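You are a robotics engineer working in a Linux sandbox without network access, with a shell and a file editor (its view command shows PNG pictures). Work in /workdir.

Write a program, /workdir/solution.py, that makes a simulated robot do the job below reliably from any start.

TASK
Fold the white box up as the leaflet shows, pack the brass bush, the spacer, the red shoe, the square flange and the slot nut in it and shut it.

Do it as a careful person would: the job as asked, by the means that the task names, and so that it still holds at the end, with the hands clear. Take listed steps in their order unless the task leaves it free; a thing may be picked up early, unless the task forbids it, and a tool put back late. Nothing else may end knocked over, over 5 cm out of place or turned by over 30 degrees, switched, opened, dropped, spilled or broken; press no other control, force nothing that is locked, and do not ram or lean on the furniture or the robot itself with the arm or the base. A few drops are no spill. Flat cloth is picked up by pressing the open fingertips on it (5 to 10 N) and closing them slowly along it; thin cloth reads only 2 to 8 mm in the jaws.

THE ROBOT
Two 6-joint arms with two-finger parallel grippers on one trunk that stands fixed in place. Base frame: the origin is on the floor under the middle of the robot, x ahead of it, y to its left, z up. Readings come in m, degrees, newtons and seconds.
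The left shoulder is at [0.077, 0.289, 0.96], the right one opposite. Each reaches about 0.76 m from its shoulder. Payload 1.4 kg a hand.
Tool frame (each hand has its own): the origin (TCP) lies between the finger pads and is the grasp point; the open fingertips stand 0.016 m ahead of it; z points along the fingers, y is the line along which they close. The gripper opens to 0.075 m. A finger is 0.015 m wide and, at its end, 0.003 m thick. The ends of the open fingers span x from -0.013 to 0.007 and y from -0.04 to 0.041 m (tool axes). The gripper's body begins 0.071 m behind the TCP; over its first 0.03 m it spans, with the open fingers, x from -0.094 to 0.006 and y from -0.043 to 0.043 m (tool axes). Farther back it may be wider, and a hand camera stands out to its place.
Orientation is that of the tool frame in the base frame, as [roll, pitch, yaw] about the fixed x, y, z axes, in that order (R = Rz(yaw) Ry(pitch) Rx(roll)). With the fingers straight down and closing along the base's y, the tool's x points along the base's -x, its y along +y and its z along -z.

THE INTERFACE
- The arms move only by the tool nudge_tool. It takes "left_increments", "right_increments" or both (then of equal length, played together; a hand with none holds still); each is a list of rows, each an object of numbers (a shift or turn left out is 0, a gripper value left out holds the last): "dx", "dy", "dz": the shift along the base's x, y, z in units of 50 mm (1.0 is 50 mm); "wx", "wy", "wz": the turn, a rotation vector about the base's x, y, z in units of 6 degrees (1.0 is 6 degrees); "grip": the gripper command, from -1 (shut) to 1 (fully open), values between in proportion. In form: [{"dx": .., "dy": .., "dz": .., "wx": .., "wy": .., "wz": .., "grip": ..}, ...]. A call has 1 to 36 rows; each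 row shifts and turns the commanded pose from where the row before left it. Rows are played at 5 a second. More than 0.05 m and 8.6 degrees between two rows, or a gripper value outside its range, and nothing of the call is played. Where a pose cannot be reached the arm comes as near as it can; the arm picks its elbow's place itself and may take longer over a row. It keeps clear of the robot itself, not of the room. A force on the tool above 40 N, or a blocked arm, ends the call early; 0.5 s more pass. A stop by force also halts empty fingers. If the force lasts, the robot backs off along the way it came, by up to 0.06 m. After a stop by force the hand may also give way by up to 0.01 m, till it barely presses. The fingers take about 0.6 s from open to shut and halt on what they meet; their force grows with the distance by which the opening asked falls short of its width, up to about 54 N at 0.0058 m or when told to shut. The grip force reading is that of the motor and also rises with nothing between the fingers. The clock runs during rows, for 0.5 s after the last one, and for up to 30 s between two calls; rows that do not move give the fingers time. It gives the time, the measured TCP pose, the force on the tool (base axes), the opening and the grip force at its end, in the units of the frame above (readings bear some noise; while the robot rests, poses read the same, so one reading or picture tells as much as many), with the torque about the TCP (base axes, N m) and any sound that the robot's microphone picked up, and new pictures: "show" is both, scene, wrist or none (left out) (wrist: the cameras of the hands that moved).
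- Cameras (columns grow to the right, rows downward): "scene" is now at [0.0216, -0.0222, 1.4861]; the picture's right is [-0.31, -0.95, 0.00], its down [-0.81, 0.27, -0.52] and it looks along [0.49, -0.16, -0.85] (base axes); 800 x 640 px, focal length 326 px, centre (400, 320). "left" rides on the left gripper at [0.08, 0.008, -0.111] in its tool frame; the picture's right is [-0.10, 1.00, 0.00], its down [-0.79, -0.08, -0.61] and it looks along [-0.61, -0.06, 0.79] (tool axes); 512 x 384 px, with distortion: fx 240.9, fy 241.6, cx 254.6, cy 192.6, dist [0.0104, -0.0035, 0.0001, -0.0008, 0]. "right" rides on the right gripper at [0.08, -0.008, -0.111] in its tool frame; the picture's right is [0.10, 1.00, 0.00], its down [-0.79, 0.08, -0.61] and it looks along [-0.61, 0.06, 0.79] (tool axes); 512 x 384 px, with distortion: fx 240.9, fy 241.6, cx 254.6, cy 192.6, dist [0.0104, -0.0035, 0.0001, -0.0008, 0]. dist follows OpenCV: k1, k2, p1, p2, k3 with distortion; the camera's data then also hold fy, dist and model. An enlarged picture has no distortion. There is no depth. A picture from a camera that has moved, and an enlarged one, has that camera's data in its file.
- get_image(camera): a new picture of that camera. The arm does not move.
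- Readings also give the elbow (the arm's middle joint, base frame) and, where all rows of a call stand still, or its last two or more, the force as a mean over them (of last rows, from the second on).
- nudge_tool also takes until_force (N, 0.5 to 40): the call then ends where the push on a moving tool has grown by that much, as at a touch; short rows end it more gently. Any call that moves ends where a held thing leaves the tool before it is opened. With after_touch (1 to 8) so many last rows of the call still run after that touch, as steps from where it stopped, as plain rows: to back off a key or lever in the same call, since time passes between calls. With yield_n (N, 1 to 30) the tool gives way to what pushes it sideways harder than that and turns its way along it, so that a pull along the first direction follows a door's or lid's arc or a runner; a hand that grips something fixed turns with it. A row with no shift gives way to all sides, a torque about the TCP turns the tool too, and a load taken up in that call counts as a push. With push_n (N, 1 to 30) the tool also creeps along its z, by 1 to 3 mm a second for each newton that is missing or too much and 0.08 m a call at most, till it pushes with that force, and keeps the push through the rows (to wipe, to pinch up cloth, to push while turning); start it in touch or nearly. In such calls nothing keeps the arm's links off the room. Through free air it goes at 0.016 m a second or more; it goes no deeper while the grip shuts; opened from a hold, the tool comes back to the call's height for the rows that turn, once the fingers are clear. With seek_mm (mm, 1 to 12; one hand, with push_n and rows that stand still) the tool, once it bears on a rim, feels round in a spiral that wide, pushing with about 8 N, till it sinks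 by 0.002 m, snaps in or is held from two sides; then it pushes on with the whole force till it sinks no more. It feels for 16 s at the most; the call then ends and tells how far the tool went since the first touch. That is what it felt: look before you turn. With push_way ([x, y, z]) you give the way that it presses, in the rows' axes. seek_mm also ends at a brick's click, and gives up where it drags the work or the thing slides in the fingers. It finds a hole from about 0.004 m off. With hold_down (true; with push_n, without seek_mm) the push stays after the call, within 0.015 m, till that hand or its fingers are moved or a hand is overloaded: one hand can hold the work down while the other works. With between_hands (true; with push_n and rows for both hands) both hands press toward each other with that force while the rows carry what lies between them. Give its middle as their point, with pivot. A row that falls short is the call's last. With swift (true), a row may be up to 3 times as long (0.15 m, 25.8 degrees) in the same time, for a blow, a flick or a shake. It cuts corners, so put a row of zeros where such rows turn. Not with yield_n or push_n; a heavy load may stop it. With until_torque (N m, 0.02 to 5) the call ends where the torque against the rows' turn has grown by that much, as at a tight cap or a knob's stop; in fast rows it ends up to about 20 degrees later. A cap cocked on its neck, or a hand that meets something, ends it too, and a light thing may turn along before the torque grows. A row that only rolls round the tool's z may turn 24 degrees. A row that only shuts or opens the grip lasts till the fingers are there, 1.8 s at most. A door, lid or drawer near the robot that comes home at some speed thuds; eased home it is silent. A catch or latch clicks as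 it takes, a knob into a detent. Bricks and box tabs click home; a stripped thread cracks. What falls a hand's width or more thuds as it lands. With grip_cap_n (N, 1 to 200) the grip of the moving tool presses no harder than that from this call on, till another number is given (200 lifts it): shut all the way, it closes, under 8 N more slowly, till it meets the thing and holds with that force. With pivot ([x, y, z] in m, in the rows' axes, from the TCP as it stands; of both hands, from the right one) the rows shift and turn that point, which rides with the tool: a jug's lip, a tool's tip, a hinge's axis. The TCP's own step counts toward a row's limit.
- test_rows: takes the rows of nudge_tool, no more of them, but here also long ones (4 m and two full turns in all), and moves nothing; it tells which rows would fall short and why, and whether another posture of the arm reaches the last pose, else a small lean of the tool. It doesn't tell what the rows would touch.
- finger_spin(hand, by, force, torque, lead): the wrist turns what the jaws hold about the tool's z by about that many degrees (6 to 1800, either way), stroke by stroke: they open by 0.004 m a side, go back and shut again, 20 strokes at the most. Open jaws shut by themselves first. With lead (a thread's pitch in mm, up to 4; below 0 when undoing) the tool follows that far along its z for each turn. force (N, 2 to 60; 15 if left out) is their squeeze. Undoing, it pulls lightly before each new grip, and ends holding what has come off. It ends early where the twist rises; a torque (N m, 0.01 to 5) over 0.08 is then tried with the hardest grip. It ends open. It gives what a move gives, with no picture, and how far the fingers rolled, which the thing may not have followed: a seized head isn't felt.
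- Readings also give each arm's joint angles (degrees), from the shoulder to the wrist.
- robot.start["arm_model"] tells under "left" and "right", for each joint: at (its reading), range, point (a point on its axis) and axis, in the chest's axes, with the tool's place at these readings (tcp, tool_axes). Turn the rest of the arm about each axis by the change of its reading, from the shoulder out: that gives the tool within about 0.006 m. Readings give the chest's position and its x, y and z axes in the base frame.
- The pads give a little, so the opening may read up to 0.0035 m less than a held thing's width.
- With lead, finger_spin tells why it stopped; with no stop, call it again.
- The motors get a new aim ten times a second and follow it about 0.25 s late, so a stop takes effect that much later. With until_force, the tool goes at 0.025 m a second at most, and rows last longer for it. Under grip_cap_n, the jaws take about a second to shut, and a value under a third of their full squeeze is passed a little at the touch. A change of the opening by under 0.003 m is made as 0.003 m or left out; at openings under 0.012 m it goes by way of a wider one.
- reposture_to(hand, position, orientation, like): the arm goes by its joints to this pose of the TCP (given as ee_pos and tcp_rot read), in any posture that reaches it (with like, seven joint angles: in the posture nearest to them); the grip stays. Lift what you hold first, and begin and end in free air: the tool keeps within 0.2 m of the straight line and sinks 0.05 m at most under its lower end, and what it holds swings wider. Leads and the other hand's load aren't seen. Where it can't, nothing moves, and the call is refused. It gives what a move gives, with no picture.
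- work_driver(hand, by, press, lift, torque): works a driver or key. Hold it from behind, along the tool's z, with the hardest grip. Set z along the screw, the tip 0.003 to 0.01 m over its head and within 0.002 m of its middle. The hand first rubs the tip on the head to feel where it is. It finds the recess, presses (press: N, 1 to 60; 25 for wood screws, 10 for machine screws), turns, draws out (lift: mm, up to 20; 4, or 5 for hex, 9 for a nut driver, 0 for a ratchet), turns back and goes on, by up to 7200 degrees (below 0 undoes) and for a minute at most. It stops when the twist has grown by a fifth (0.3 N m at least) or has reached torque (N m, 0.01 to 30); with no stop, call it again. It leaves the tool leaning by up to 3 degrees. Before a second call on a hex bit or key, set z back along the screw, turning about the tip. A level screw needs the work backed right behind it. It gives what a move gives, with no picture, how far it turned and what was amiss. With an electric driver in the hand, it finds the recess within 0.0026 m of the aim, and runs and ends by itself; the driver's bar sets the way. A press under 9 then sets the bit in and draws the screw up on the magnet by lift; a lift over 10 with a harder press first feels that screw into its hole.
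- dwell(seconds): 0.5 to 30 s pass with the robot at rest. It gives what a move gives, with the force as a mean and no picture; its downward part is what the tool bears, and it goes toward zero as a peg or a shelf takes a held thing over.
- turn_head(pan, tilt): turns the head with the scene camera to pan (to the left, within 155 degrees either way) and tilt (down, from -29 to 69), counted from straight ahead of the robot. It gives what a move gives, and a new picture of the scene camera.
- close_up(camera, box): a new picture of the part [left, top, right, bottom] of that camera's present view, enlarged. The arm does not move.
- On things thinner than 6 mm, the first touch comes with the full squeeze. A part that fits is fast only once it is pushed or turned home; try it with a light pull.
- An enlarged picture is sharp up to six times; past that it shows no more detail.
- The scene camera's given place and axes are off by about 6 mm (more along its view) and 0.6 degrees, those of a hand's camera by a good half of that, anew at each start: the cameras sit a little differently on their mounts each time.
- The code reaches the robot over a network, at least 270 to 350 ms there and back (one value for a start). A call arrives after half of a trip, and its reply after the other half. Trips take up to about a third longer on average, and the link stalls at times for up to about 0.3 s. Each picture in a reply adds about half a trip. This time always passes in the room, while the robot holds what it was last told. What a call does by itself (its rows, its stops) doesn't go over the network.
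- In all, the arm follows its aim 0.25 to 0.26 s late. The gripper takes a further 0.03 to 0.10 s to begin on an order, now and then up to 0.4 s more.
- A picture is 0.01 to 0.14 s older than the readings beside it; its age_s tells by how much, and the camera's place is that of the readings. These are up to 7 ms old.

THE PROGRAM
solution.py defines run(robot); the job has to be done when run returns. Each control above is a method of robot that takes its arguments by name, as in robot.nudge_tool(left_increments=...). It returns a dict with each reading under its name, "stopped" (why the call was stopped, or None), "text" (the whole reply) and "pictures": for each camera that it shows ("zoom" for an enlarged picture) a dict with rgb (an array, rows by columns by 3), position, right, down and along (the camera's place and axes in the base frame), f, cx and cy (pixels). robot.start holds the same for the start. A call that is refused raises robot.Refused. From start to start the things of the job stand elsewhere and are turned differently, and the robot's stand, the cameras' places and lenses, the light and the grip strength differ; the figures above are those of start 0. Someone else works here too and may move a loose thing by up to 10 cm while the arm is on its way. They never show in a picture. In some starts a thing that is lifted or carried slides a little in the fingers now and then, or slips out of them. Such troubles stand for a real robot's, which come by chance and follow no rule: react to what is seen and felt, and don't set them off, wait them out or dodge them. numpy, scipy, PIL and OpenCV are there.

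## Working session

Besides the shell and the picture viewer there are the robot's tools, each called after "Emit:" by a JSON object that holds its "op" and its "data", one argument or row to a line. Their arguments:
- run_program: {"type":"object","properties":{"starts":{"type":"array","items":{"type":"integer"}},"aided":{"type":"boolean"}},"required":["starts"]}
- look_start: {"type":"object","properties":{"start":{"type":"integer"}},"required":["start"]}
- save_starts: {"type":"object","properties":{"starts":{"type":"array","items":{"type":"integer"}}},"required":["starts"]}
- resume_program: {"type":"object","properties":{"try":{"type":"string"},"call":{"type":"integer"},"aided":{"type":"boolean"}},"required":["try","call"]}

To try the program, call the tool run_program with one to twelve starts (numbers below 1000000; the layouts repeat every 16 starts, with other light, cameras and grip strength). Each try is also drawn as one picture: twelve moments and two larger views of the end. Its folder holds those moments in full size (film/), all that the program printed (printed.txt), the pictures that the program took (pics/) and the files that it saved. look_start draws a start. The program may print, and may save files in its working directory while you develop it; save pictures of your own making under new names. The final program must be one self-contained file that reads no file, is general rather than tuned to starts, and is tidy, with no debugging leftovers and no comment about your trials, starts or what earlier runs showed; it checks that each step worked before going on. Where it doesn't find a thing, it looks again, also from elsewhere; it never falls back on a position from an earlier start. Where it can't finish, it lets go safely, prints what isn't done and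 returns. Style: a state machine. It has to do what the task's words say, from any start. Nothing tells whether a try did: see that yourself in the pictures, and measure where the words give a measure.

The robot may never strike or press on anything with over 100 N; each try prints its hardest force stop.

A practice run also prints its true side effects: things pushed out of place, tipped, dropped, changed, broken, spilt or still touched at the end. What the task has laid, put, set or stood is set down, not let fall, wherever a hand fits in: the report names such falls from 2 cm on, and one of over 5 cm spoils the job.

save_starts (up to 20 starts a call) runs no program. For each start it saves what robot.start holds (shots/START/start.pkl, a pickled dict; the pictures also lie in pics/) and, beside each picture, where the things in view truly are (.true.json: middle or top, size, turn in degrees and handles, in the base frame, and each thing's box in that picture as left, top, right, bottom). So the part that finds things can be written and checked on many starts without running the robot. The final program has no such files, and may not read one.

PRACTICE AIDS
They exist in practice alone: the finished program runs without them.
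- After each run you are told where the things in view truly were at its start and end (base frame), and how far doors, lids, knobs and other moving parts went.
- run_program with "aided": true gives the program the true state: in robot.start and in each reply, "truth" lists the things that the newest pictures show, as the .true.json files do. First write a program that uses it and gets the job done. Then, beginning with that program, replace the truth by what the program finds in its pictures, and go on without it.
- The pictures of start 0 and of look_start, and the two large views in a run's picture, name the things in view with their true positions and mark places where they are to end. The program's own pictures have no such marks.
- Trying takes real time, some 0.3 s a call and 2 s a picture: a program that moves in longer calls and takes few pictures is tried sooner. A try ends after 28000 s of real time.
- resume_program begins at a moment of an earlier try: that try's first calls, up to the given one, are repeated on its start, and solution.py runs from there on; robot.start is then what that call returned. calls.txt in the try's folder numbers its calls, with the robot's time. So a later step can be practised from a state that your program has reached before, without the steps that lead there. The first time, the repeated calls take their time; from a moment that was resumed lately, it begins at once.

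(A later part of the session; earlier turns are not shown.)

```bash
cd /workdir/dev; cat src/e_job.py
```

```text
# ------------------------------------------------------------------------------------------ skills

class Hands(Eyes):
    """What the hands can do to the box and the parts."""

    def __init__(self, robot):
        super().__init__(robot)
        self.carried = self.goal = None
        self.measured = self.latched = self.pressed = False
        self.unsettled = set()  # parts that were lifted and not set down by hand
        self.tries = Counter()  # tries at each part since it was last set down

    def off_place(self, slack):
        x, y, _ = self.box.origin - self.goal.origin
        return max(-x / 0.008, x / 0.015, abs(y) / 0.015, abs(self.box.yaw - self.goal.yaw) / 4) > slack

    def posture(self, arm, options, needs):
        """The first of the options for which the arm easily reaches all ways that needs(option) gives."""
        margins = []
        for option in options:
            margins.append(arm.margin(needs(option)))
            if margins[-1] > 12:
                return option
        if max(margins) < 0:
            raise Setback(f"the {arm.name} arm cannot reach the box")
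        return options[int(np.argmax(margins))]

    def inward(self, arm, lean):
        """Jaws across the box, fingers leaning from the arm's own end of the box toward its middle."""
        own = Y if arm is self.left else -Y
        return tilt(-own, lean) @ hanging(own)

    def approach(self, arm, way, flap=None):
        """Travels to a way over the box and looks at the box from there."""
        self.travel(arm, way, rest=2, grip_cap_n=200)
        self.locate_by(arm, flap)

    def calibrate(self, arm, spots):
        """Learns the arm's errors from hand camera pictures of the blank, taken at (x, y, z, orientation)."""
        for *point, R in spots:
            way = self.box.way(vec(*point), R, fingertip(R), gap=OPEN)
            if arm.margin([way]) > 3:
                self.travel(arm, way, rest=2)
                self.check_hand(arm)
        self.park(arm)

    def touch(self, arm, way, heights, y=0.0, ground=CARD):
        """Lowers a fingertip through heights and on to the ground, till the arm bears on it; learns the height there."""
        step = arm.give(way(ground), 7)
        depths = 1.6 * step - 1.5 + np.clip(step, 1.2, 3) * np.arange(6)
        ways = [way(height) for height in (*heights, *np.arange(heights[-1] - 4, ground - depths[0], -4))]
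        for depth in depths:
            self.move(arm, [*ways, way(ground - depth)], rest=1)
            ways = []
            if arm.effort()[2] < -10 * arm.vigour:
                return arm.feel(self.table + ground / 1000, y)
        raise Setback(f"the {arm.name} hand does not find the card")

    def hold(self, arm, x, y, push=18):
        """Pins the card to the table with the shut fingers."""
        def way(R, height, push=0):
            return self.box.way(vec(x, y, height), R, fingertip(R), -push * Z, 0)

        options = [tilt(X, ahead) @ self.inward(arm, lean) for lean in (43, 35) for ahead in (0, 12, 24)]
        R = self.posture(arm, options, lambda R: [way(R, 0), way(R, 90)])
        self.approach(arm, way(R, 90))
        deep = CARD - max(arm.give(way(R, CARD), 9), 4)
        self.move(arm, [way(R, height) for height in (15, *np.arange(8, deep, -4), deep, deep)] + [way(R, CARD - 1, push)])
        if push > 10:
            arm.feel(self.table + CARD / 1000)

    def clamp(self):
        """Holds the box by pinching the front wall with the left hand, one finger standing on the floor."""
        def way(R, height, gap, push=0):
            return self.box.way(vec(0, 78, height), R, fingertip(R), -push * Z, gap)

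        arm = self.left
        R = self.posture(arm, [ahead(lean) for lean in (18, 26, 34)], lambda R: [way(R, 0, 0), way(R, 90, 0)])
        self.approach(arm, way(R, 90, 36))
        self.move(arm, [way(R, 35, 36), way(R, 30, 24), way(R, 8, 24), way(R, 6, 0)], rest=4, grip_cap_n=10)
        if not 6 < arm.gap < 14:
            raise Setback("the front wall is not in the jaws")
        self.move(arm, [way(R, 5, 0, 3), way(R, 5, 0, 15)])

    def unclamp(self):
        arm = self.left
        self.move(arm, [Way(arm.aim.p + 0.002 * Z, arm.aim.R, gap) for gap in (0, 0, 24)], rest=3)
        self.move(arm, [Way(arm.aim.p + self.box.R @ step / 1000, arm.aim.R) for step in (vec(0, 2, 56), vec(0, 110, 85))],
                  grip_cap_n=200)

    def drag(self, pivot, shift, spin):
        """Draws the blank along with the right fingertips: by a shift, and by a turn about one of its points."""
        def way(R, share, height=CARD - 0.3, push=0, pull=0):
            box, soon = (self.box.moved(pivot, part * shift, part * spin) for part in (share, share + 0.01))
            spot = vec(0, -240 if spin else -100, height)
            force = pull * unit(soon.place(spot) - box.place(spot)) @ box.R - push * Z
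            return box.way(spot, R, fingertip(R), force, 0)

        arm = self.right
        options = [turn(Z, heading) @ ahead(lean) for lean in (0, 14, 28) for heading in (0, 25, -25)]
        R = self.posture(arm, options, lambda R: [way(R, share, height) for share in (0, 1) for height in (0, 70)])
        self.travel(arm, way(R, 0, 70))
        self.touch(arm, functools.partial(way, R, 0), (15, 8))
        self.move(arm, [way(R, 0, push=15)] + [way(R, share, push=15, pull=8) for share in np.linspace(0, 1, 9)],
                  step=10, rest=2)
        self.move(arm, [way(R, 1, push=15)], rest=1)
        self.box = self.box.moved(pivot, shift, spin)
        self.rise(arm, 70)

    def rocking(self, flap, R, behind, rock, gap, push=17, height=CARD - 0.3, jaws=None, brace=0):
        """The way at which one finger stands behind a crease and the hand is rocked so that the other is lifted."""
        rocked, foot = tilt(flap.out, rock) @ R, flap.hinge * (1, 1, 0) - behind * flap.out + height * Z
        tip = fingertip(rocked, -np.sign(R[:, 1] @ flap.out) * gap / 2)
        return self.box.way(foot, rocked, tip, -push * Z - brace * flap.out, jaws)

    def curl(self, arm, flap, R, angle):
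        """Bends a flap farther with one hand, by one stroke; true if the jaws were felt to hold it to the end.

        One finger stands on the card behind the crease and the other is drawn against the flap. The hand
        rocks on the standing finger, which lifts the flap by its edge. A flap that is steep enough slides
        on the finger, and the closing jaws take it over.
        """
        length = flap.length
        outer, overhangs = np.sign(R[:, 1] @ flap.out), self.box.place(flap.hinge + length * flap.out)[0] < self.edge - 0.005
        rock = min(angle - 55, 12) if angle > 55 else -6 if overhangs else -4
        behind = min(OPEN * cos(rock) - 6 - length * cos(angle), flap.room)
        way = functools.partial(self.rocking, flap, R, behind)
        most = min(40, 30 + 2 * angle, np.degrees(np.arcsin(min((length - 14) / behind, 1))))
        most = next((rock for rock in np.arange(most, 14, -3) if arm.margin([way(rock, 60), way(rock, 30)]) > 2), 14)
        self.touch(arm, lambda height: way(rock, OPEN, 0, height, OPEN), (length * sin(angle) + 25, 14, 8), -outer * OPEN / 2)
        self.move(arm, [way(rock, OPEN)], rest=1)
        foot, free = (self.box.local(arm.finger(side * OPEN / 2)) for side in (-outer, outer))
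        rock, behind = max(rock, np.degrees((free - foot)[2] / OPEN)) + 0.5, (flap.hinge - foot) @ flap.out
        push = 17 + np.clip(arm.give(way(rock, OPEN), 10) - 5, 0, 4)
        way = functools.partial(self.rocking, flap, R, behind, brace=flap.brace, push=push)
        contact, least = length * sin(angle - rock) - behind * sin(rock), max(behind - length + 12, 16)
        touch = min(behind * cos(rock) + length * cos(angle - rock), OPEN)
        held = False
        with contextlib.suppress(Slip):
            self.move(arm, [way(rock, touch)] * 3 + [way(rock, touch, jaws=touch - (7 if angle < 45 else 3))], rest=3,
                      grip_cap_n=11 if angle < 15 or angle > 35 and flap.brace > 1 else 8)
            span = arm.gap - length * cos(angle - rock) if angle < 45 else behind
            rocks = np.linspace(rock, most, 8)[1:]
            lifts = np.minimum((contact + span * sin(rocks)) / length, 1)
            gaps = np.maximum(span * cos(rocks) + length * np.sqrt(1 - lifts ** 2), least)
            stroke = list(zip(rocks, gaps))
            if lifts[-1] > 0.85:
                stroke += [(most, gap) for gap in np.linspace(gaps[-1], least, 5)[1:]]
            stroke = stroke[:1] + [(rock, gap) for rock, gap in stroke[1:] if flap.press
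                                   or gap > span * cos(rock) + length * cos(flap.peak - rock)]
            rock, gap = stroke[-1]
            self.move(arm, [way(*step, jaws=step[1] - 6) for step in stroke], rest=1, holding=True)
            held = arm.squeeze > 2.5
            if flap.press and not flap.brace > 1 and behind > 2 - length * cos(flap.peak) and arm.gap < least + 6:
                point = flap.hinge + (length - 12) * (cos(flap.peak) * flap.out + sin(flap.peak) * Z) + CARD / 2 * Z
                self.move(arm, [self.box.way(point, R, fingertip(R, outer * gap / 2), -flap.press * Z)], rest=2, swing=5)
                self.move(arm, [way(rock, gap, push=10, brace=0)], swing=5)
        way = functools.partial(way, brace=0)
        self.move(arm, [way(rock, opening, push=8, jaws=opening) for opening in np.arange(OPEN, arm.gap - 1, -12)[::-1]]
                  + [way(rock, OPEN, push=0, jaws=OPEN), way(rock / 2, OPEN, push=0, height=length + 10)], grip_cap_n=200)
        return held

    def sweep(self, arm, flap, R, first):
        """Takes a flap whose edge is up over to its peak with one finger: first by its edge, then by its back."""
        out, length, hand = flap.out, flap.length, tilt(flap.out, -8) @ R
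        under, start = np.clip(length * sin(first) - 4, 3, 14), max(first - 10, 0)

        def way(angle, push=0, clear=0, height=0):
            along, behind = cos(angle) * out + sin(angle) * Z, sin(angle) * out - cos(angle) * Z
            point = flap.hinge + length * along - under * Z if angle < 90 else (
                flap.hinge + (length - np.interp(angle, (100, 150), (13, 7))) * along)
            against = out if angle < 90 else behind
            point = np.maximum(point + CARD / 2 * behind + clear * against, (-np.inf, -np.inf, -1.5)) + height * Z
            return self.box.way(point, hand, fingertip(hand, np.sign(R[:, 1] @ out) * OPEN / 2), -push * against, OPEN)

        self.move(arm, [way(start, 0, 6 + first / 8, height) for height in (35, 9, 1.5, 0)])
        self.move(arm, [way(angle, 6 if 35 < angle < 75 else 5) for angle in (start, *np.arange(start, flap.peak, 10))],
                  step=15, rest=1)
        self.move(arm, [way(flap.peak, flap.press)], rest=2)
        self.move(arm, [way(angle, 0, 4) for angle in np.linspace(flap.peak - 10, set_after(flap.peak) - 15, 6)])
        self.rise(arm, 50)

    def knead(self, x, pin, last):
        """Takes the inner wall up by its edge and pushes it over, from close to its crease, till the fingers are at last.

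        The left fingers, shut and slanted, work at x, while the right hand pins the card at y = pin.
        Pushed from so close, the lower of the top strip's two creases gives way even if it is the stiffer one.
        """
        def way(base, point, slant, force):
            R = tilt(-Y, slant) @ base
            return self.box.way(flap.hinge + x * X + point, R, fingertip(R, -3), force, 0)

        def by_edge(base, angle, push=0, clear=0, height=0):
            slant, under = np.interp(angle, (10, 45), (22, 45)), np.interp(angle, (0, 40), (3, 8))
            y, z = flap.length * cos(angle) - under * sin(slant - 15), flap.length * sin(angle) - under
            low = 6 * sin(slant) - CARD / 2
            return way(base, vec(0, y + 2 + clear, max(z, low) + height), slant, -push * (Y + (z < low) * Z))

        def by_back(base, angle, push=0, clear=0):
            along, behind = cos(angle) * Y + sin(angle) * Z, sin(angle) * Y - cos(angle) * Z
            return way(base, np.interp(angle, (50, 145), (16, 19)) * along + CARD / 2 * behind + clear * Y, 45, -push * behind)

        arm, flap = self.left, FLAPS["top"]
        start = np.clip(self.box.slope("top") - 12, 0, 40)
        base = self.posture(arm, [ahead(lean) for lean in (15, 22, 8, 30)],
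                            lambda R: [by_edge(R, 0, 0, 8, 70), by_edge(R, 0), by_back(R, last)])
        self.travel(arm, by_edge(base, start, 0, 20, 70))
        self.rise(self.right, 80)
        self.hold(self.right, 0, pin, 20)
        self.approach(arm, by_edge(base, start, 0, 8, 70))
        if start < 8:
            self.touch(arm, lambda height: by_edge(base, 0, 0, 8, height), (35, 14, 8), 3, 0)
        else:
            self.move(arm, [by_edge(base, start, 0, 8, height) for height in (35, 9, 0)])
        self.move(arm, [by_edge(base, angle, 5) for angle in (start, start, start, *np.arange(start, 46, 7))], step=15)
        self.move(arm, [by_back(base, angle, np.interp(angle, (35, 60), (5, 12))) for angle in np.linspace(35, last, last // 9)],
                  step=10, rest=2)
        self.move(arm, [by_back(base, angle, 0, 2) for angle in np.linspace(last - 10, 30, 6)] + [by_back(base, 30, 0, 22)])
        self.rise(arm, 55)

    def bend(self, arm, name, stroke, options, done, once=False):
        """Works on a flap, stroke by stroke, until done() holds or, with once, until one stroke has held.

        The hand's view cannot call off the first stroke.
        """
        def way(R, rock, height):
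            return self.box.way(flap.hinge + height * Z, tilt(flap.out, rock) @ R, fingertip(R), gap=OPEN)

        flap = FLAPS[name]
        R = self.posture(arm, options, lambda R: [way(R, -8, 0), way(R, 26, 15)])
        due, held = not done(), False
        for _ in range(9):
            self.approach(arm, arm.above(way(R, 0, 0), 75), name)
            if self.off_place(3):
                raise Setback("the box has left its place")
            if done() and not due or once and held:
                return
            due, held = False, stroke(arm, flap, R, self.box.slope(name))
        raise Setback(f"the {name} does not stay bent")

    def is_set(self, name, slack=0):
        """Whether a flap keeps the angle that it needs; of a side, the ears must have given way as well."""
        ears = [abs(self.box.angles[f"{name} {end} ear"]) for end in ("front", "back") if name in SIDES]
        return self.box.slope(name) > FLAPS[name].enough - slack and (not ears or max(ears) > 27 - slack)

    def fold_ear(self, arm, side, end, peak):
        """Takes an ear round, first with the outer finger, then with the inner one, and pinches it against its side."""
        name, lean = f"{side} {end} ear", self.box.angles[side]
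        outward, hinge, flat = PANELS[side].out, PANELS[name].hinge, PANELS[name].out
        root = hinge + 16 * (cos(lean) * outward + sin(lean) * Z)
        inward = cos(lean) * Z - sin(lean) * outward

        def way(R, angle, finger, clear=0, height=0, radius=37):
            along, behind = cos(angle) * flat + sin(angle) * inward, sin(angle) * flat - cos(angle) * inward
            point, gap = root + radius * along + (clear + 3 + 4 * sin(angle)) * behind, 50 if finger > 0 else 70
            point[2] = root[2] + height
            return self.box.way(point, R, fingertip(R, finger * np.sign(R[:, 1] @ outward) * gap / 2), gap=gap)

        def pinch(R, gap):
            return self.box.way(root - 34 * flat - max(gap - 6, 0) / 2 * outward, R, fingertip(R), gap=gap)

        def upright(R, height, away=0):
            point = height * Z + (85 + away) * outward + 45 * flat
            return self.box.way(point, R, fingertip(R, np.sign(R[:, 1] @ outward) * 35), gap=70)

        first = self.box.angles[name]
        options = [tilt(-outward, tip) @ self.inward(arm, lean) for tip in (6, 0, -6) for lean in (40, 30, 45)]
        R = self.posture(arm, options, lambda R: [way(R, first, 1, 18, 65), way(R, first, 1, 18), pinch(R, 0),
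                                                  way(R, 15, -1, radius=70), way(R, 140, -1), way(R, 90, -1, 10, 65)])
        self.approach(arm, way(R, first, 1, 18, 65))
        self.move(arm, [way(R, first, 1, 18)] * 2 + [way(R, angle, 1) for angle in np.linspace(first, 105, 9)]
                  + [way(R, 70, 1), way(R, 20, 1, radius=70)], step=15)
        self.move(arm, [way(R, 15, -1, radius=70)] + [way(R, angle, -1) for angle in range(35, 141, 15)], step=15)
        self.move(arm, [pinch(R, CARD + 40 * np.tan(np.radians(180 - peak)))], rest=4)
        self.move(arm, [way(R, angle, -1) for angle in (140, 130, 115, 95, 75)])
        self.rise(arm, 55)
        if not self.latched:
            self.move(arm, [upright(R, 71, 25), upright(R, 36, 25), upright(R, 36), upright(R, 36), upright(R, 36, 25)])
            self.rise(arm, 45)
        self.expect(**{name: set_after(peak)})

    def on_lid(self, R, swing, reach, gap=0, push=0, away=0, backing=0):
        """The way at which the right hand's front finger pushes the lid, which has swung up this far with the back."""
        along, behind, back = turn(-X, swing) @ -Y, turn(-X, swing) @ -Z, min(swing, 90)
        edge = PANELS["back"].hinge + WALL * (sin(back) * Z - cos(back) * Y) + LID * along + 2 * behind
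        point = edge - (LID - reach) * turn(-X, max(swing, 73)) @ -Y - away * Y
        point[2] = max(point[2], 8)
        way = self.box.way(point, R, fingertip(R, gap / 2 + 2), -push * behind, gap)
        return way._replace(load=way.load + self.box.way(point, R, fingertip(R, -gap / 2), backing * Y).load)

    def route(self, name, targets, fits):
        """An arm and a grip that can take a part to the first possible of the targets, or None.

        A target is a place and the headings that the hand may have there; fits(spot) tells where the part may stand.
        Grips that leave the joints room come first; after repeated failures other grips take their turn.
        """
        part, spot, edges = PARTS[name], self.parts[name], self.box.edges()
        others = np.vstack([self.box.place(edges[edges[:, 2] > 8]), vec(self.edge, self.line, self.table) + NEIGHBOURS,
                            *(crown(other, at) for other, at in self.parts.items() if other != name)])

        def best(arm, place, headings, lean, gap, room):
            """The heading that leaves the hand and the joints the most room, and how many degrees the joints have."""
            options = [(0, 0, None)]
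            for heading in headings:
                way = grip(place, heading, lean, min(gap, OPEN))
                spare = min(clearance(way, others) - room, 8)
                margin = arm.margin([way, arm.above(way, 70)]) if spare > 0 and arm.margin([way]) > 3 else 0
                if margin > 3:
                    options.append((min(spare, margin - 3), margin, heading))
            return max(options)[:0:-1]

        takings = []
        for lean, across, arm in itertools.product((21, 28, 35, 41, 47), (0,) if part.round else (0, 90), self.arms):
            ray = spot.p - arm.points[0]
            radial = np.degrees(np.arctan2(ray[1], ray[0]))
            headings = radial + vec(0, 25, -25, 50, -50, 75, -75) if part.round else (
                radial + wrap(spot.yaw + across - radial, 180) + vec(0, 180, -180))
            heading, margin = best(arm, spot.p, headings, lean, part.span(across) + 22, 2)
            if margin:
                takings.append((margin < 12, arm, lean, across, heading))
        takings = deque(sorted(takings, key=lambda taking: taking[0]))
        takings.rotate(-2 * max(self.tries[name] - 1, 0))
        for (place, headings), (_, arm, lean, across, heading) in itertools.product(targets, takings):
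            fitting = [final for final in headings if fits(Spot(place, final - across))]
            final, margin = best(arm, place, fitting, lean, part.span(across) + 8, -1)
            if margin:
                return arm, lean, across, heading, place, final
        return None

    def transfer(self, name, targets, fits=lambda spot: True):
        """Moves a part to one of the targets; false if none can be reached."""
        route = self.route(name, targets, fits)
        if not route:
            return False
        arm, lean, across, heading, place, final = route
        part, before = PARTS[name], self.parts[name]
        self.tries[name] += 1
        wide = min(part.span(across) + 22, OPEN)
        self.travel(arm, arm.above(grip(before.p, heading, lean, wide), 70), rest=2, grip_cap_n=200)
        for height in (28, 0):
            spot = self.find_part(name, arm)
            taking = grip(spot.p, heading + (0 if part.round else wrap(spot.yaw - before.yaw, 90)), lean, wide)
            self.move(arm, [arm.above(taking, height + 25), arm.above(taking, height)], step=15, rest=2)
        self.move(arm, [taking._replace(gap=0)], rest=4)
        if arm.gap < 10:
            raise Setback(f"the {name} is not in the jaws")
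        self.carried = arm, taking._replace(gap=None)
        self.unsettled.add(name)
        self.move(arm, [arm.above(self.carried[1], 64)], holding=True)
        laying = grip(place, final, lean, None)
        self.travel(arm, arm.above(laying, 64), holding=True)
        self.set_down(arm, laying)
        self.parts[name] = Spot(place, final - across)
        self.unsettled.remove(name)
        del self.tries[name]
        return True

    def set_down(self, arm, way):
        self.move(arm, [arm.above(way, 30), arm.above(way, -1)], step=15, rest=2, holding=True)
        self.carried = None
        self.move(arm, [arm.aim._replace(gap=arm.gap + 10)], rest=3)
        self.rise(arm, 70)

    def let_go(self):
        """Puts back a part that is still in the jaws, opens the hands and lifts them clear."""
        if self.carried:
            (arm, way), self.carried = self.carried, None
            if arm.gap > 10:
                self.rise(arm, max(1000 * (way.p - arm.aim.p)[2] + 64, 5))
                self.travel(arm, arm.above(way, 64))
                self.set_down(arm, way)
        for arm in sorted(self.arms, key=lambda arm: -arm.aim.p[2]):
            height = 1000 * (arm.aim.p[2] - self.table)
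            if height < 150:
                self.move(arm, [arm.aim._replace(gap=arm.gap + 30 * (arm.gap > 1), load=np.zeros(6))], rest=2, grip_cap_n=200)
                self.rise(arm, max(120 - height, 40))

    def packed(self, name, spot=None, slack=0):
        """Whether a part lies in the box and leaves room for the wings and the tuck."""
        return np.all(np.abs(self.box.local(crown(name, spot or self.parts[name]))[:, :2] + (0, 7)) < vec(75, 70) + slack)

    def lay_in(self, name, reach):
        """Moves a part to the nearest free place within reach (mm) of its own in the box; false if it cannot be done."""
        def fits(spot):
            own = crown(name, spot) @ CIRCLE.T
            return self.packed(name, spot, -4) and all((own.min(0) - other).max() > 0.003 for other in others)

        part, box = PARTS[name], self.box
        others = [(crown(other, spot) @ CIRCLE.T).max(0) for other, spot in self.parts.items() if other != name]
        shifts = sorted(grid((-96, 97), (-96, 97), CARD, 4 if reach < 20 else 8), key=np.linalg.norm)
        places = (box.place((*part.slot, 0) + shift) for shift in shifts if np.linalg.norm(shift) < reach)
        free = (place for place in places if fits(Spot(place, box.yaw)) or fits(Spot(place, box.yaw + 90)))
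        headings = box.yaw + (vec(0, 12, -12) if part.round else vec(0)) + vec(0, 90, -90)[:, None] * (reach > 20)
        return self.transfer(name, [(place, np.unique(headings)) for place in itertools.islice(free, 30)], fits)

    def set_aside(self, name, places):
        """Moves a part to the first of the places that has room for it; false if it cannot be done."""
        free = [place for place in places if all(
            np.linalg.norm((place - spot.p)[:2]) > 0.006 + (PARTS[name].length + PARTS[other].length) / 1900
            for other, spot in self.parts.items() if other != name)]
        return self.transfer(name, [(place, (0, -20, 20, -40)) for place in free])
```

```bash
cd /workdir/dev; cat src/a_base.py src/d_cell.py
```

```text
"""Folds the white mailer box, packs five parts in it and shuts it.

The box frame has its origin on the table under the middle of the floor, Y toward the front wall and
Z up. Places in it are given in millimetres, places in the base frame in metres, angles in degrees.
"""
import contextlib
import copy
import functools
import itertools
import re
from collections import Counter, deque, namedtuple

import cv2
import numpy as np
from scipy.ndimage import map_coordinates
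from scipy.spatial import ConvexHull
from scipy.spatial.transform import Rotation

X, Y, Z = np.eye(3)


class Setback(Exception):
    """A step did not work; it may be tried again."""


class Slip(Setback):
    """The jaws have lost their hold."""


# ---------------------------------------------------------------------------------------- geometry

def vec(*values):
    return np.array(values, float)


def unit(v):
    return v / (np.linalg.norm(v, axis=-1, keepdims=True) + 1e-12)


def dot(a, b):
    return (a * b).sum(-1, keepdims=True)


def sin(degrees):
    return np.sin(np.radians(degrees))


def cos(degrees):
    return np.cos(np.radians(degrees))


def wrap(degrees, period=360):
    return (degrees + period / 2) % period - period / 2


def skew(v):
    return np.array([[0, -v[2], v[1]], [v[2], 0, -v[0]], [-v[1], v[0], 0]])


def exp_rot(v):
    return cv2.Rodrigues(np.array(v, float))[0]


def log_rot(R):
    return Rotation.from_matrix(R).as_rotvec()


def turn(axis, degrees):
    return exp_rot(axis * np.radians(degrees))


def tilt(toward, degrees):
    """The turn that swings hanging fingers toward a level direction."""
    return turn(np.cross(toward, Z), degrees)


def hanging(x_axis):
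    """Tool orientation with the fingers straight down."""
    return np.c_[x_axis, np.cross(-Z, x_axis), -Z]


def ahead(lean):
    """Tool orientation with the jaws along Y and the fingers leaning toward X."""
    return tilt(X, lean) @ hanging(-X)


def corners(xs, ys, zs):
    return np.array([(x, y, z) for x in xs for y in ys for z in zs], float)


# -------------------------------------------------------------------------------------------- arms

OPEN = 75

# A tool pose in the base frame, the opening in mm (None keeps it) and the wrench that the tool exerts.
Way = namedtuple("Way", "p R gap load", defaults=(None, np.zeros(6)))


def between(start, goal, share):
    return Way(start.p + share * (goal.p - start.p), exp_rot(share * log_rot(goal.R @ start.R.T)) @ start.R,
               goal.gap, start.load + share * (goal.load - start.load))


def fingertip(R, y=0.0):
    """The lowest point of a finger's end (tool axes, mm) at the place y along the jaws."""
    return vec(np.clip(-40 * R[2, 0], -6, 6), y, 16)


def hand_hulls(gap):
    """Convex pieces of a hand (tool axes, mm): two fingers, rail, motor and camera."""
    sections = ((16, -6, 6.5, 0, 3), (-35, -53, 7, 1, 17), (-54, -95, 7.5, 2, 24), (-72, -95, 7.5, 2, 27))
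    fingers = [np.vstack([corners((x0, x1), (side * (gap / 2 + y0), side * (gap / 2 + y1)), (z,))
                          for z, x0, x1, y0, y1 in sections]) for side in (1, -1)]
    return fingers + [corners((-95, 8), (-43, 43), (-92, -65)), corners((-74, -14), (-30, 30), (-190, -92)),
                      corners((-14, 95), (-20, 20), (-132, -100))]


def clearance(way, points):
    """About how many millimetres the hand stays away from points."""
    local = np.c_[1000 * (points - way.p) @ way.R, np.ones(len(points))]
    return min((local @ ConvexHull(hull).equations.T).max(1).min() for hull in hand_hulls(way.gap))


class Arm:
    """Kinematics of one arm, a fitted model of how it differs from its readings, and its command."""

    JOINTS = [0, 1, 3, 4, 5, 6]
    STIFFNESS = vec(320, 360, 320, 16, 14, 10)
    FLEX = vec(1, 1, 1, 12, 12, 12) / 1000
    SEED = vec(20, 20, 100, 50, 90, 0)
    BULK = np.vstack(hand_hulls(0)[2:]) / 1000

    def __init__(self, name, start):
        model, chest = start["arm_model"][name], vec(*start["chest position"])
        self.name = name
        self.zero, self.range, self.points, axes = (
            np.array(model[key], float)[self.JOINTS] for key in ("at", "range", "point", "axis"))
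        self.points += chest
        self.axes = axes / np.linalg.norm(axes, axis=1)[:, None]
        self.tcp = model["tcp"] + chest
        self.tool = Rotation.from_matrix(np.transpose(model["tool_axes"])).as_matrix()
        self.errors = np.zeros(24)
        self.lessons = []
        self.trim = np.zeros(3)
        self.vigour, self.adrift = 1.0, False
        self.update(start)
        self.yield_command()

    def update(self, reply):
        self.q = vec(*reply[self.name + "_joint angles"])[self.JOINTS]
        self.gap, self.squeeze = 1000 * reply[self.name + "_finger_gap"], reply[self.name + "_grip_force"]
        self.read = (vec(*reply[self.name + "_ee_pos"]),
                     Rotation.from_euler("xyz", reply[self.name + "_tcp_rot"], degrees=True).as_matrix())

    def yield_command(self):
        """Takes the present pose as the commanded one, as the robot does after a stop."""
        self.command, self.aim = self.read, self.pose()

    def pose(self):
        error = self.error(self.q)
        return Way(self.read[0] + error[3:], exp_rot(error[:3]) @ self.read[1])

    def chain(self, q):
        R, t, points, axes = np.eye(3), np.zeros(3), [], []
        for point, axis, angle in zip(self.points, self.axes, np.radians(q - self.zero)):
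            points.append(R @ point + t)
            axes.append(R @ axis)
            step = exp_rot(axes[-1] * angle)
            R, t = step @ R, step @ (t - points[-1]) + points[-1]
        p, points, axes = R @ self.tcp + t, np.array(points), np.array(axes)
        return p, R @ self.tool, points, np.vstack([np.cross(axes, p - points).T, axes.T])

    def solve(self, p, R, q=SEED):
        """Joint angles for a pose as read, and whether they reach it."""
        weight = vec(1, 1, 1, 0.2, 0.2, 0.2)
        for _ in range(60):
            now_p, now_R, _, J = self.chain(q)
            miss = weight * np.r_[p - now_p, log_rot(R @ now_R.T)]
            if np.linalg.norm(miss) < 1e-4:
                break
            J = J * weight[:, None]
            step = np.degrees(J.T @ np.linalg.solve(J @ J.T + 1e-4 * np.eye(6), miss))
            q, before = np.clip(q + step * min(1, 20 / np.abs(step).max()), *self.range.T), q
            if np.abs(q - before).max() < 1e-2:
                break
        return q, np.linalg.norm(miss) < 1e-3

    def basis(self, q):
        """Turn and shift of the hand per unit of joint offset, sag, shoulder error and camera mount."""
        p, R, points, J = self.chain(q)
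        masses = ((1, 1.3, points[1:3].mean(0)), (2, 1.0, points[2:4].mean(0)), (3, 0.45, points[4]),
                  (4, 0.4, points[5]), (5, 0.7, p + R @ vec(-0.04, 0, -0.09)))
        gravity = [sum(-9.8 * mass * (at - points[j]) @ np.cross(Z, J[3:, j]) for link, mass, at in masses
                       if link >= j) for j in range(6)]
        J, one, none = np.roll(J, 3, 0), np.eye(3), np.zeros((3, 3))
        return np.hstack([J * 0.03, J * gravity * [0, 0.001, 0.001, 0.008, 0.008, 0.008],
                          np.vstack([one, -skew(p - self.points[0])]) * 0.012, np.vstack([none, one]) * 0.01,
                          np.vstack([R, skew(R @ vec(0.08, 0, -0.111)) @ R]) * 0.006, np.vstack([none, R]) * 0.005])

    def error(self, q):
        return self.basis(q)[:, :18] @ self.errors[:18]

    def learn(self, rows, misses):
        """Refits the error model with more measurements, each scaled by its uncertainty."""
        self.lessons.append((rows, rows @ self.errors + misses))
        A, b = (np.concatenate(part) for part in zip(*self.lessons))
        self.errors = np.linalg.solve(A.T @ A + np.eye(len(self.errors)), A.T @ b)

    def finger(self, y=0.0):
        """Where a fingertip is, with the links bent by their load."""
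        hand = self.pose()
        lever, flex = hand.R @ fingertip(hand.R, y) / 1000, self.chain(self.q)[3] @ (self.FLEX * self.torques())
        return hand.p + lever - flex[:3] - np.cross(flex[3:], lever)

    def feel(self, height, y=0.0):
        """Learns from a fingertip that is pressed on something of known height."""
        tip = self.finger(y)
        row = np.r_[np.cross(tip - self.read[0], Z), Z] @ self.basis(self.q) * (np.arange(24) < 18)
        if abs(height - tip[2]) < 0.008:
            self.learn(row[None] / 0.001, vec(height - tip[2]) / 0.001)

    def order(self, way, q=SEED):
        """The pose to command so that the tool truly stands at a way and exerts its load, the joints, their room."""
        for _ in range(2):
            error = self.error(q)
            p, R = way.p - error[3:], exp_rot(-error[:3]) @ way.R
            q, reached = self.solve(p, R, q)
        now_p, now_R, _, J = self.chain(q)
        wound = q + np.degrees(self.vigour * J.T @ way.load * (1 / self.STIFFNESS + self.FLEX))
        wound_p, wound_R = self.chain(wound)[:2]
        room = min(np.min([q, wound] - self.range[:, 0]), np.min(self.range[:, 1] - [q, wound]), q[2] / 2 - 10)
        bulk = wound_p + self.BULK @ wound_R.T
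        off_trunk = 1000 * np.maximum(bulk[:, 0] - 0.16, np.abs(bulk[:, 1]) - 0.24).min()
        room = max(min(room, off_trunk - 6), 0) if reached and off_trunk > 0 else -1.0
        return (p + self.trim + wound_p - now_p, wound_R @ now_R.T @ R), q, room

    def give(self, way, push):
        """The millimetres by which the arm yields to a downward push of a fingertip that does not slide."""
        J = self.chain(self.order(way)[1])[3][:3]
        return 1000 * self.vigour * push / np.linalg.inv(J * (1 / self.STIFFNESS + self.FLEX) @ J.T)[2, 2]

    def margin(self, ways):
        """The least room in degrees that the joints have at these ways; below zero if out of reach."""
        least, q = 90.0, self.SEED
        for way in ways:
            _, q, room = self.order(way, q)
            least = min(least, room)
            if least < 0:
                break
        return least

    def way_at(self, q, gap=None):
        (p, R), error = self.chain(q)[:2], self.error(q)
        return Way(p + error[3:], exp_rot(error[:3]) @ R, gap)

    def above(self, way, height):
        """An unloaded way some millimetres over this one; drawn toward the shoulder or leaning where joints run out."""
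        inward = unit((self.points[0] - way.p) * (1, 1, 0))
        for share in (0, 0.15, 0.3):
            option = Way(way.p + (Z + share * inward) * height / 1000, way.R, way.gap)
            if self.margin([option]) > 3:
                return option
        q = self.order(way)[1]
        for _ in range(6):
            miss = way.p + Z * height / 1000 - self.way_at(q).p
            q[:3] += np.degrees(np.linalg.lstsq(self.chain(q)[3][:3, :3], miss, rcond=0.05)[0])
            q = np.clip(q, np.maximum(self.range[:, 0] + 4, vec(-180, -180, 28, -180, -180, -180)), self.range[:, 1] - 4)
        return self.way_at(q, way.gap)

    def torques(self):
        """What the joints exert, from how far they lag behind their command."""
        p, R = self.chain(self.q)[:2]
        wound = self.solve(self.command[0] - self.trim + p - self.read[0], self.command[1] @ self.read[1].T @ R, self.q)[0]
        return self.STIFFNESS * np.radians(wound - self.q)

    def effort(self):
        """The force that the tool exerts."""
        J, weight = self.chain(self.q)[3], 1 / vec(0.8, 1.0, 0.8, 0.15, 0.12, 0.1)
        return np.linalg.lstsq(J[:3].T * weight[:, None], self.torques() * weight, rcond=None)[0]


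# ------------------------------------------------------------------------------------------ motion

class Cell:
    """The robot: moves along ways and pictures with corrected cameras."""

    def __init__(self, robot):
        self.robot = robot
        self.left, self.right = Arm("left", robot.start), Arm("right", robot.start)
        self.arms = self.left, self.right
        self.scene = robot.start["pictures"]["scene"]
        self.scene_error = np.zeros(6)
        self.clicks = 0
        self.table = self.edge = self.line = None

    def other(self, arm):
        return self.right if arm is self.left else self.left

    def call(self, control, **arguments):
        try:
            reply = getattr(self.robot, control)(**arguments)
        except self.robot.Refused as refusal:
            raise Setback(f"{control} was refused: {refusal}") from None
        self.clicks += str(reply.get("heard")).count("click")
        if "left_ee_pos" in reply:
            for arm in self.arms:
                arm.update(reply)
        return reply

    def plan(self, courses, step, swing):
        """Commands that take the arms through their ways on straight lines, step (mm) or swing (degrees) at a time."""
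        commands, joints = [], {arm: arm.q for arm in courses}
        for number in range(len(next(iter(courses.values())))):
            legs = {arm: ([arm.aim, *ways][number], ways[number]) for arm, ways in courses.items()}
            count = int(0.98 + max(max(0.5, 1000 * np.linalg.norm(goal.p - start.p) / step,
                                       np.degrees(np.linalg.norm(log_rot(goal.R @ start.R.T))) / swing,
                                       np.linalg.norm((goal.load - start.load)[:3]) / 5) for start, goal in legs.values()))
            for share in np.arange(1, count + 1) / count:
                commands.append({})
                for arm, (start, goal) in legs.items():
                    order, joints[arm], room = arm.order(between(start, goal, share), joints[arm])
                    if room < 0:
                        raise Setback(f"the {arm.name} arm cannot reach far enough")
                    commands[-1][arm] = Way(*order, goal.gap)
        return commands

    def play(self, commands, holding=False, **options):
        """Sends commands as rows. Card that springs out of the jaws ends a call; the rest is then sent anew."""
        while commands:
            last = {arm: Way(*arm.command) for arm in commands[0]}
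            rows, owners = {arm: [] for arm in last}, []
            for number, command in enumerate(commands[:30]):
                deltas = {arm: np.r_[(way.p - last[arm].p) / 0.05, np.degrees(log_rot(way.R @ last[arm].R.T)) / 6]
                          for arm, way in command.items()}
                parts = int(1.02 + max(max(np.linalg.norm(delta[:3]), np.linalg.norm(delta[3:]) / 1.4)
                                       for delta in deltas.values()))
                if len(owners) + parts > 36:
                    break
                for arm, way in command.items():
                    row = dict(zip(("dx", "dy", "dz", "wx", "wy", "wz"), map(float, deltas[arm] / parts)))
                    if way.gap is not None:
                        row["grip"] = float(np.clip(2 * way.gap / OPEN - 1, -1, 1))
                    rows[arm] += [row] * parts
                owners, last = owners + [number] * parts, command
            resting = {arm: (arm.read, arm.command) for arm in self.arms if arm not in rows}
            reply = self.call("nudge_tool", **{arm.name + "_increments": rows[arm] for arm in rows}, **options)
            trouble = reply["stopped"] or "".join(re.findall(r".*(?:reach|commanded pose).*", reply["text"]))
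            if not trouble:
                for arm, way in last.items():
                    arm.command = way[:2]
                commands = commands[owners[-1] + 1:]
                continue
            for arm in rows:
                arm.yield_command()
            for holder, (read, pressing) in resting.items():
                if "commanded pose" in trouble:
                    holder.command = read
                    self.play([{holder: Way(*pressing)}] * 2)
            self.left.adrift = self.right.adrift = True
            row = re.search(r"row (\d+).*left the tool", trouble)
            if not row:
                raise Setback(f"a move was stopped ({trouble})")
            if holding:
                raise Slip("what the jaws held has slipped out")
            commands = commands[owners[int(row[1]) - 1]:]

    def anchor(self, arm):
        """A stop leaves the commanded pose known only roughly; this sets it anew, in free air."""
        p, R = arm.command
        self.call("reposture_to", hand=arm.name, position=p.tolist(), like=np.insert(arm.q, 2, 0).tolist(),
                  orientation=Rotation.from_matrix(R).as_euler("xyz", degrees=True).tolist())
        arm.adrift = False

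    def move(self, arm, ways, step=30, swing=7, rest=0, along=None, **options):
        """Takes an arm through ways, and the other arm at the same time through the ways given as along."""
        courses = {arm: ways, self.other(arm): along} if along else {arm: ways}
        commands = self.plan(courses, step, swing)
        try:
            self.play(commands + commands[-1:] * rest, **options)
        except Setback as trouble:
            if "force" in str(trouble) and any(way.load[2] < -10 for way in ways):
                arm.vigour = max(0.85 * arm.vigour, 0.6)
            raise
        for moved, course in courses.items():
            moved.aim = course[-1]._replace(gap=None)
            if not moved.aim.load.any() and np.linalg.norm(moved.read[0] - moved.command[0]) > 0.04:
                moved.yield_command()
                moved.adrift = True
                raise Setback(f"the {moved.name} hand has not followed its command")

    def travel(self, arm, goal, **options):
        """Swings the joints evenly to a way in free air, high over what stands beyond the yellow line."""
        def heights(way):
            points = way.p + np.vstack(hand_hulls(OPEN)) @ way.R.T / 1000
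            beyond = self.line is not None and points[:, 1].max() > self.line + 0.01 and points[:, 0].max() > self.edge + 0.2
            return points[:, 2].min(), self.table + 0.15 if beyond else 0

        _, end, room = arm.order(goal)
        if room < 0:
            raise Setback(f"the {arm.name} arm cannot reach far enough")
        begin, ways = arm.order(arm.aim, arm.q)[1], []
        count = int(np.abs(end - begin).max() / 8) + 1
        for share in np.arange(1, count) / count:
            q = begin + share * (end - begin)
            way = arm.way_at(q, goal.gap)
            low, needed = heights(way)
            dip = max((1 - share) * heights(arm.aim)[0] + share * heights(goal)[0], needed) - low
            raised = arm.above(way, 1000 * dip) if dip > 0.002 else way
            ways.append(raised if arm.order(raised, q)[2] > 0 else way)
        self.move(arm, [*ways, goal], step=40, swing=8, **options)
        if arm.adrift:
            self.anchor(arm)
        else:
            arm.trim = np.clip(arm.trim + 0.2 * (goal.p - arm.pose().p), -0.006, 0.006)

    def rise(self, arm, height):
        """Takes the load off, then lifts the hand by some millimetres."""
        eased = [arm.aim._replace(load=np.zeros(6))] * 2 if arm.aim.load.any() else []
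        self.move(arm, [*eased, arm.above(arm.aim, height)])

    def park(self, arm):
        """Swings the arm out to its side, where it hides nothing from the scene camera."""
        aside = Way(*arm.chain(vec(-45, 0, 95, 72, 90, 0))[:2])
        if np.linalg.norm(arm.aim.p - aside.p) > 0.03:
            self.travel(arm, aside)

    def hulls(self):
        """Convex pieces of both arms in the base frame."""
        cube, pieces = corners(*[(-0.045, 0.045)] * 3), []
        for arm in self.arms:
            hand, joints = arm.pose(), arm.chain(arm.q)[2]
            pieces += [hand.p + hull @ hand.R.T / 1000 for hull in hand_hulls(arm.gap)]
            pieces += [np.vstack([a + cube, b + cube]) for a, b in zip(joints[1:-1], joints[2:])]
        return pieces

    def hand_view(self, arm):
        camera = self.call("get_image", camera=arm.name)["pictures"][arm.name]
        own, hulls = 9 * self.arms.index(arm), self.hulls()
        return View(corrected(camera, arm.basis(arm.q) @ arm.errors, arm.read[0]),
                    hulls[own:own + 3] + hulls[9 - own:18 - own])

    def scene_view(self, middle=None, radius=0.0):
        """A new picture of the scene camera, or of its part round a point."""
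        if middle is None:
            camera = self.call("get_image", camera="scene")["pictures"]["scene"]
        else:
            half = self.scene["f"] * radius / np.linalg.norm(middle - self.scene["position"])
            u, v = project(self.scene, middle)
            window = [float(edge) for edge in (u - half, v - 0.8 * half, u + half, v + 0.8 * half)]
            camera = self.call("close_up", camera="scene", box=window)["pictures"]["zoom"]
        return View(corrected(camera, self.scene_error, self.scene["position"]), self.hulls())

    def face(self, point):
        """Turns the head to a point."""
        ray = point - self.scene["position"]
        pan, down = np.degrees([np.arctan2(ray[1], ray[0]), np.arctan2(-ray[2], np.hypot(*ray[:2]))])
        self.scene = self.call("turn_head", pan=float(pan), tilt=float(min(down, 69)))["pictures"]["scene"]
```

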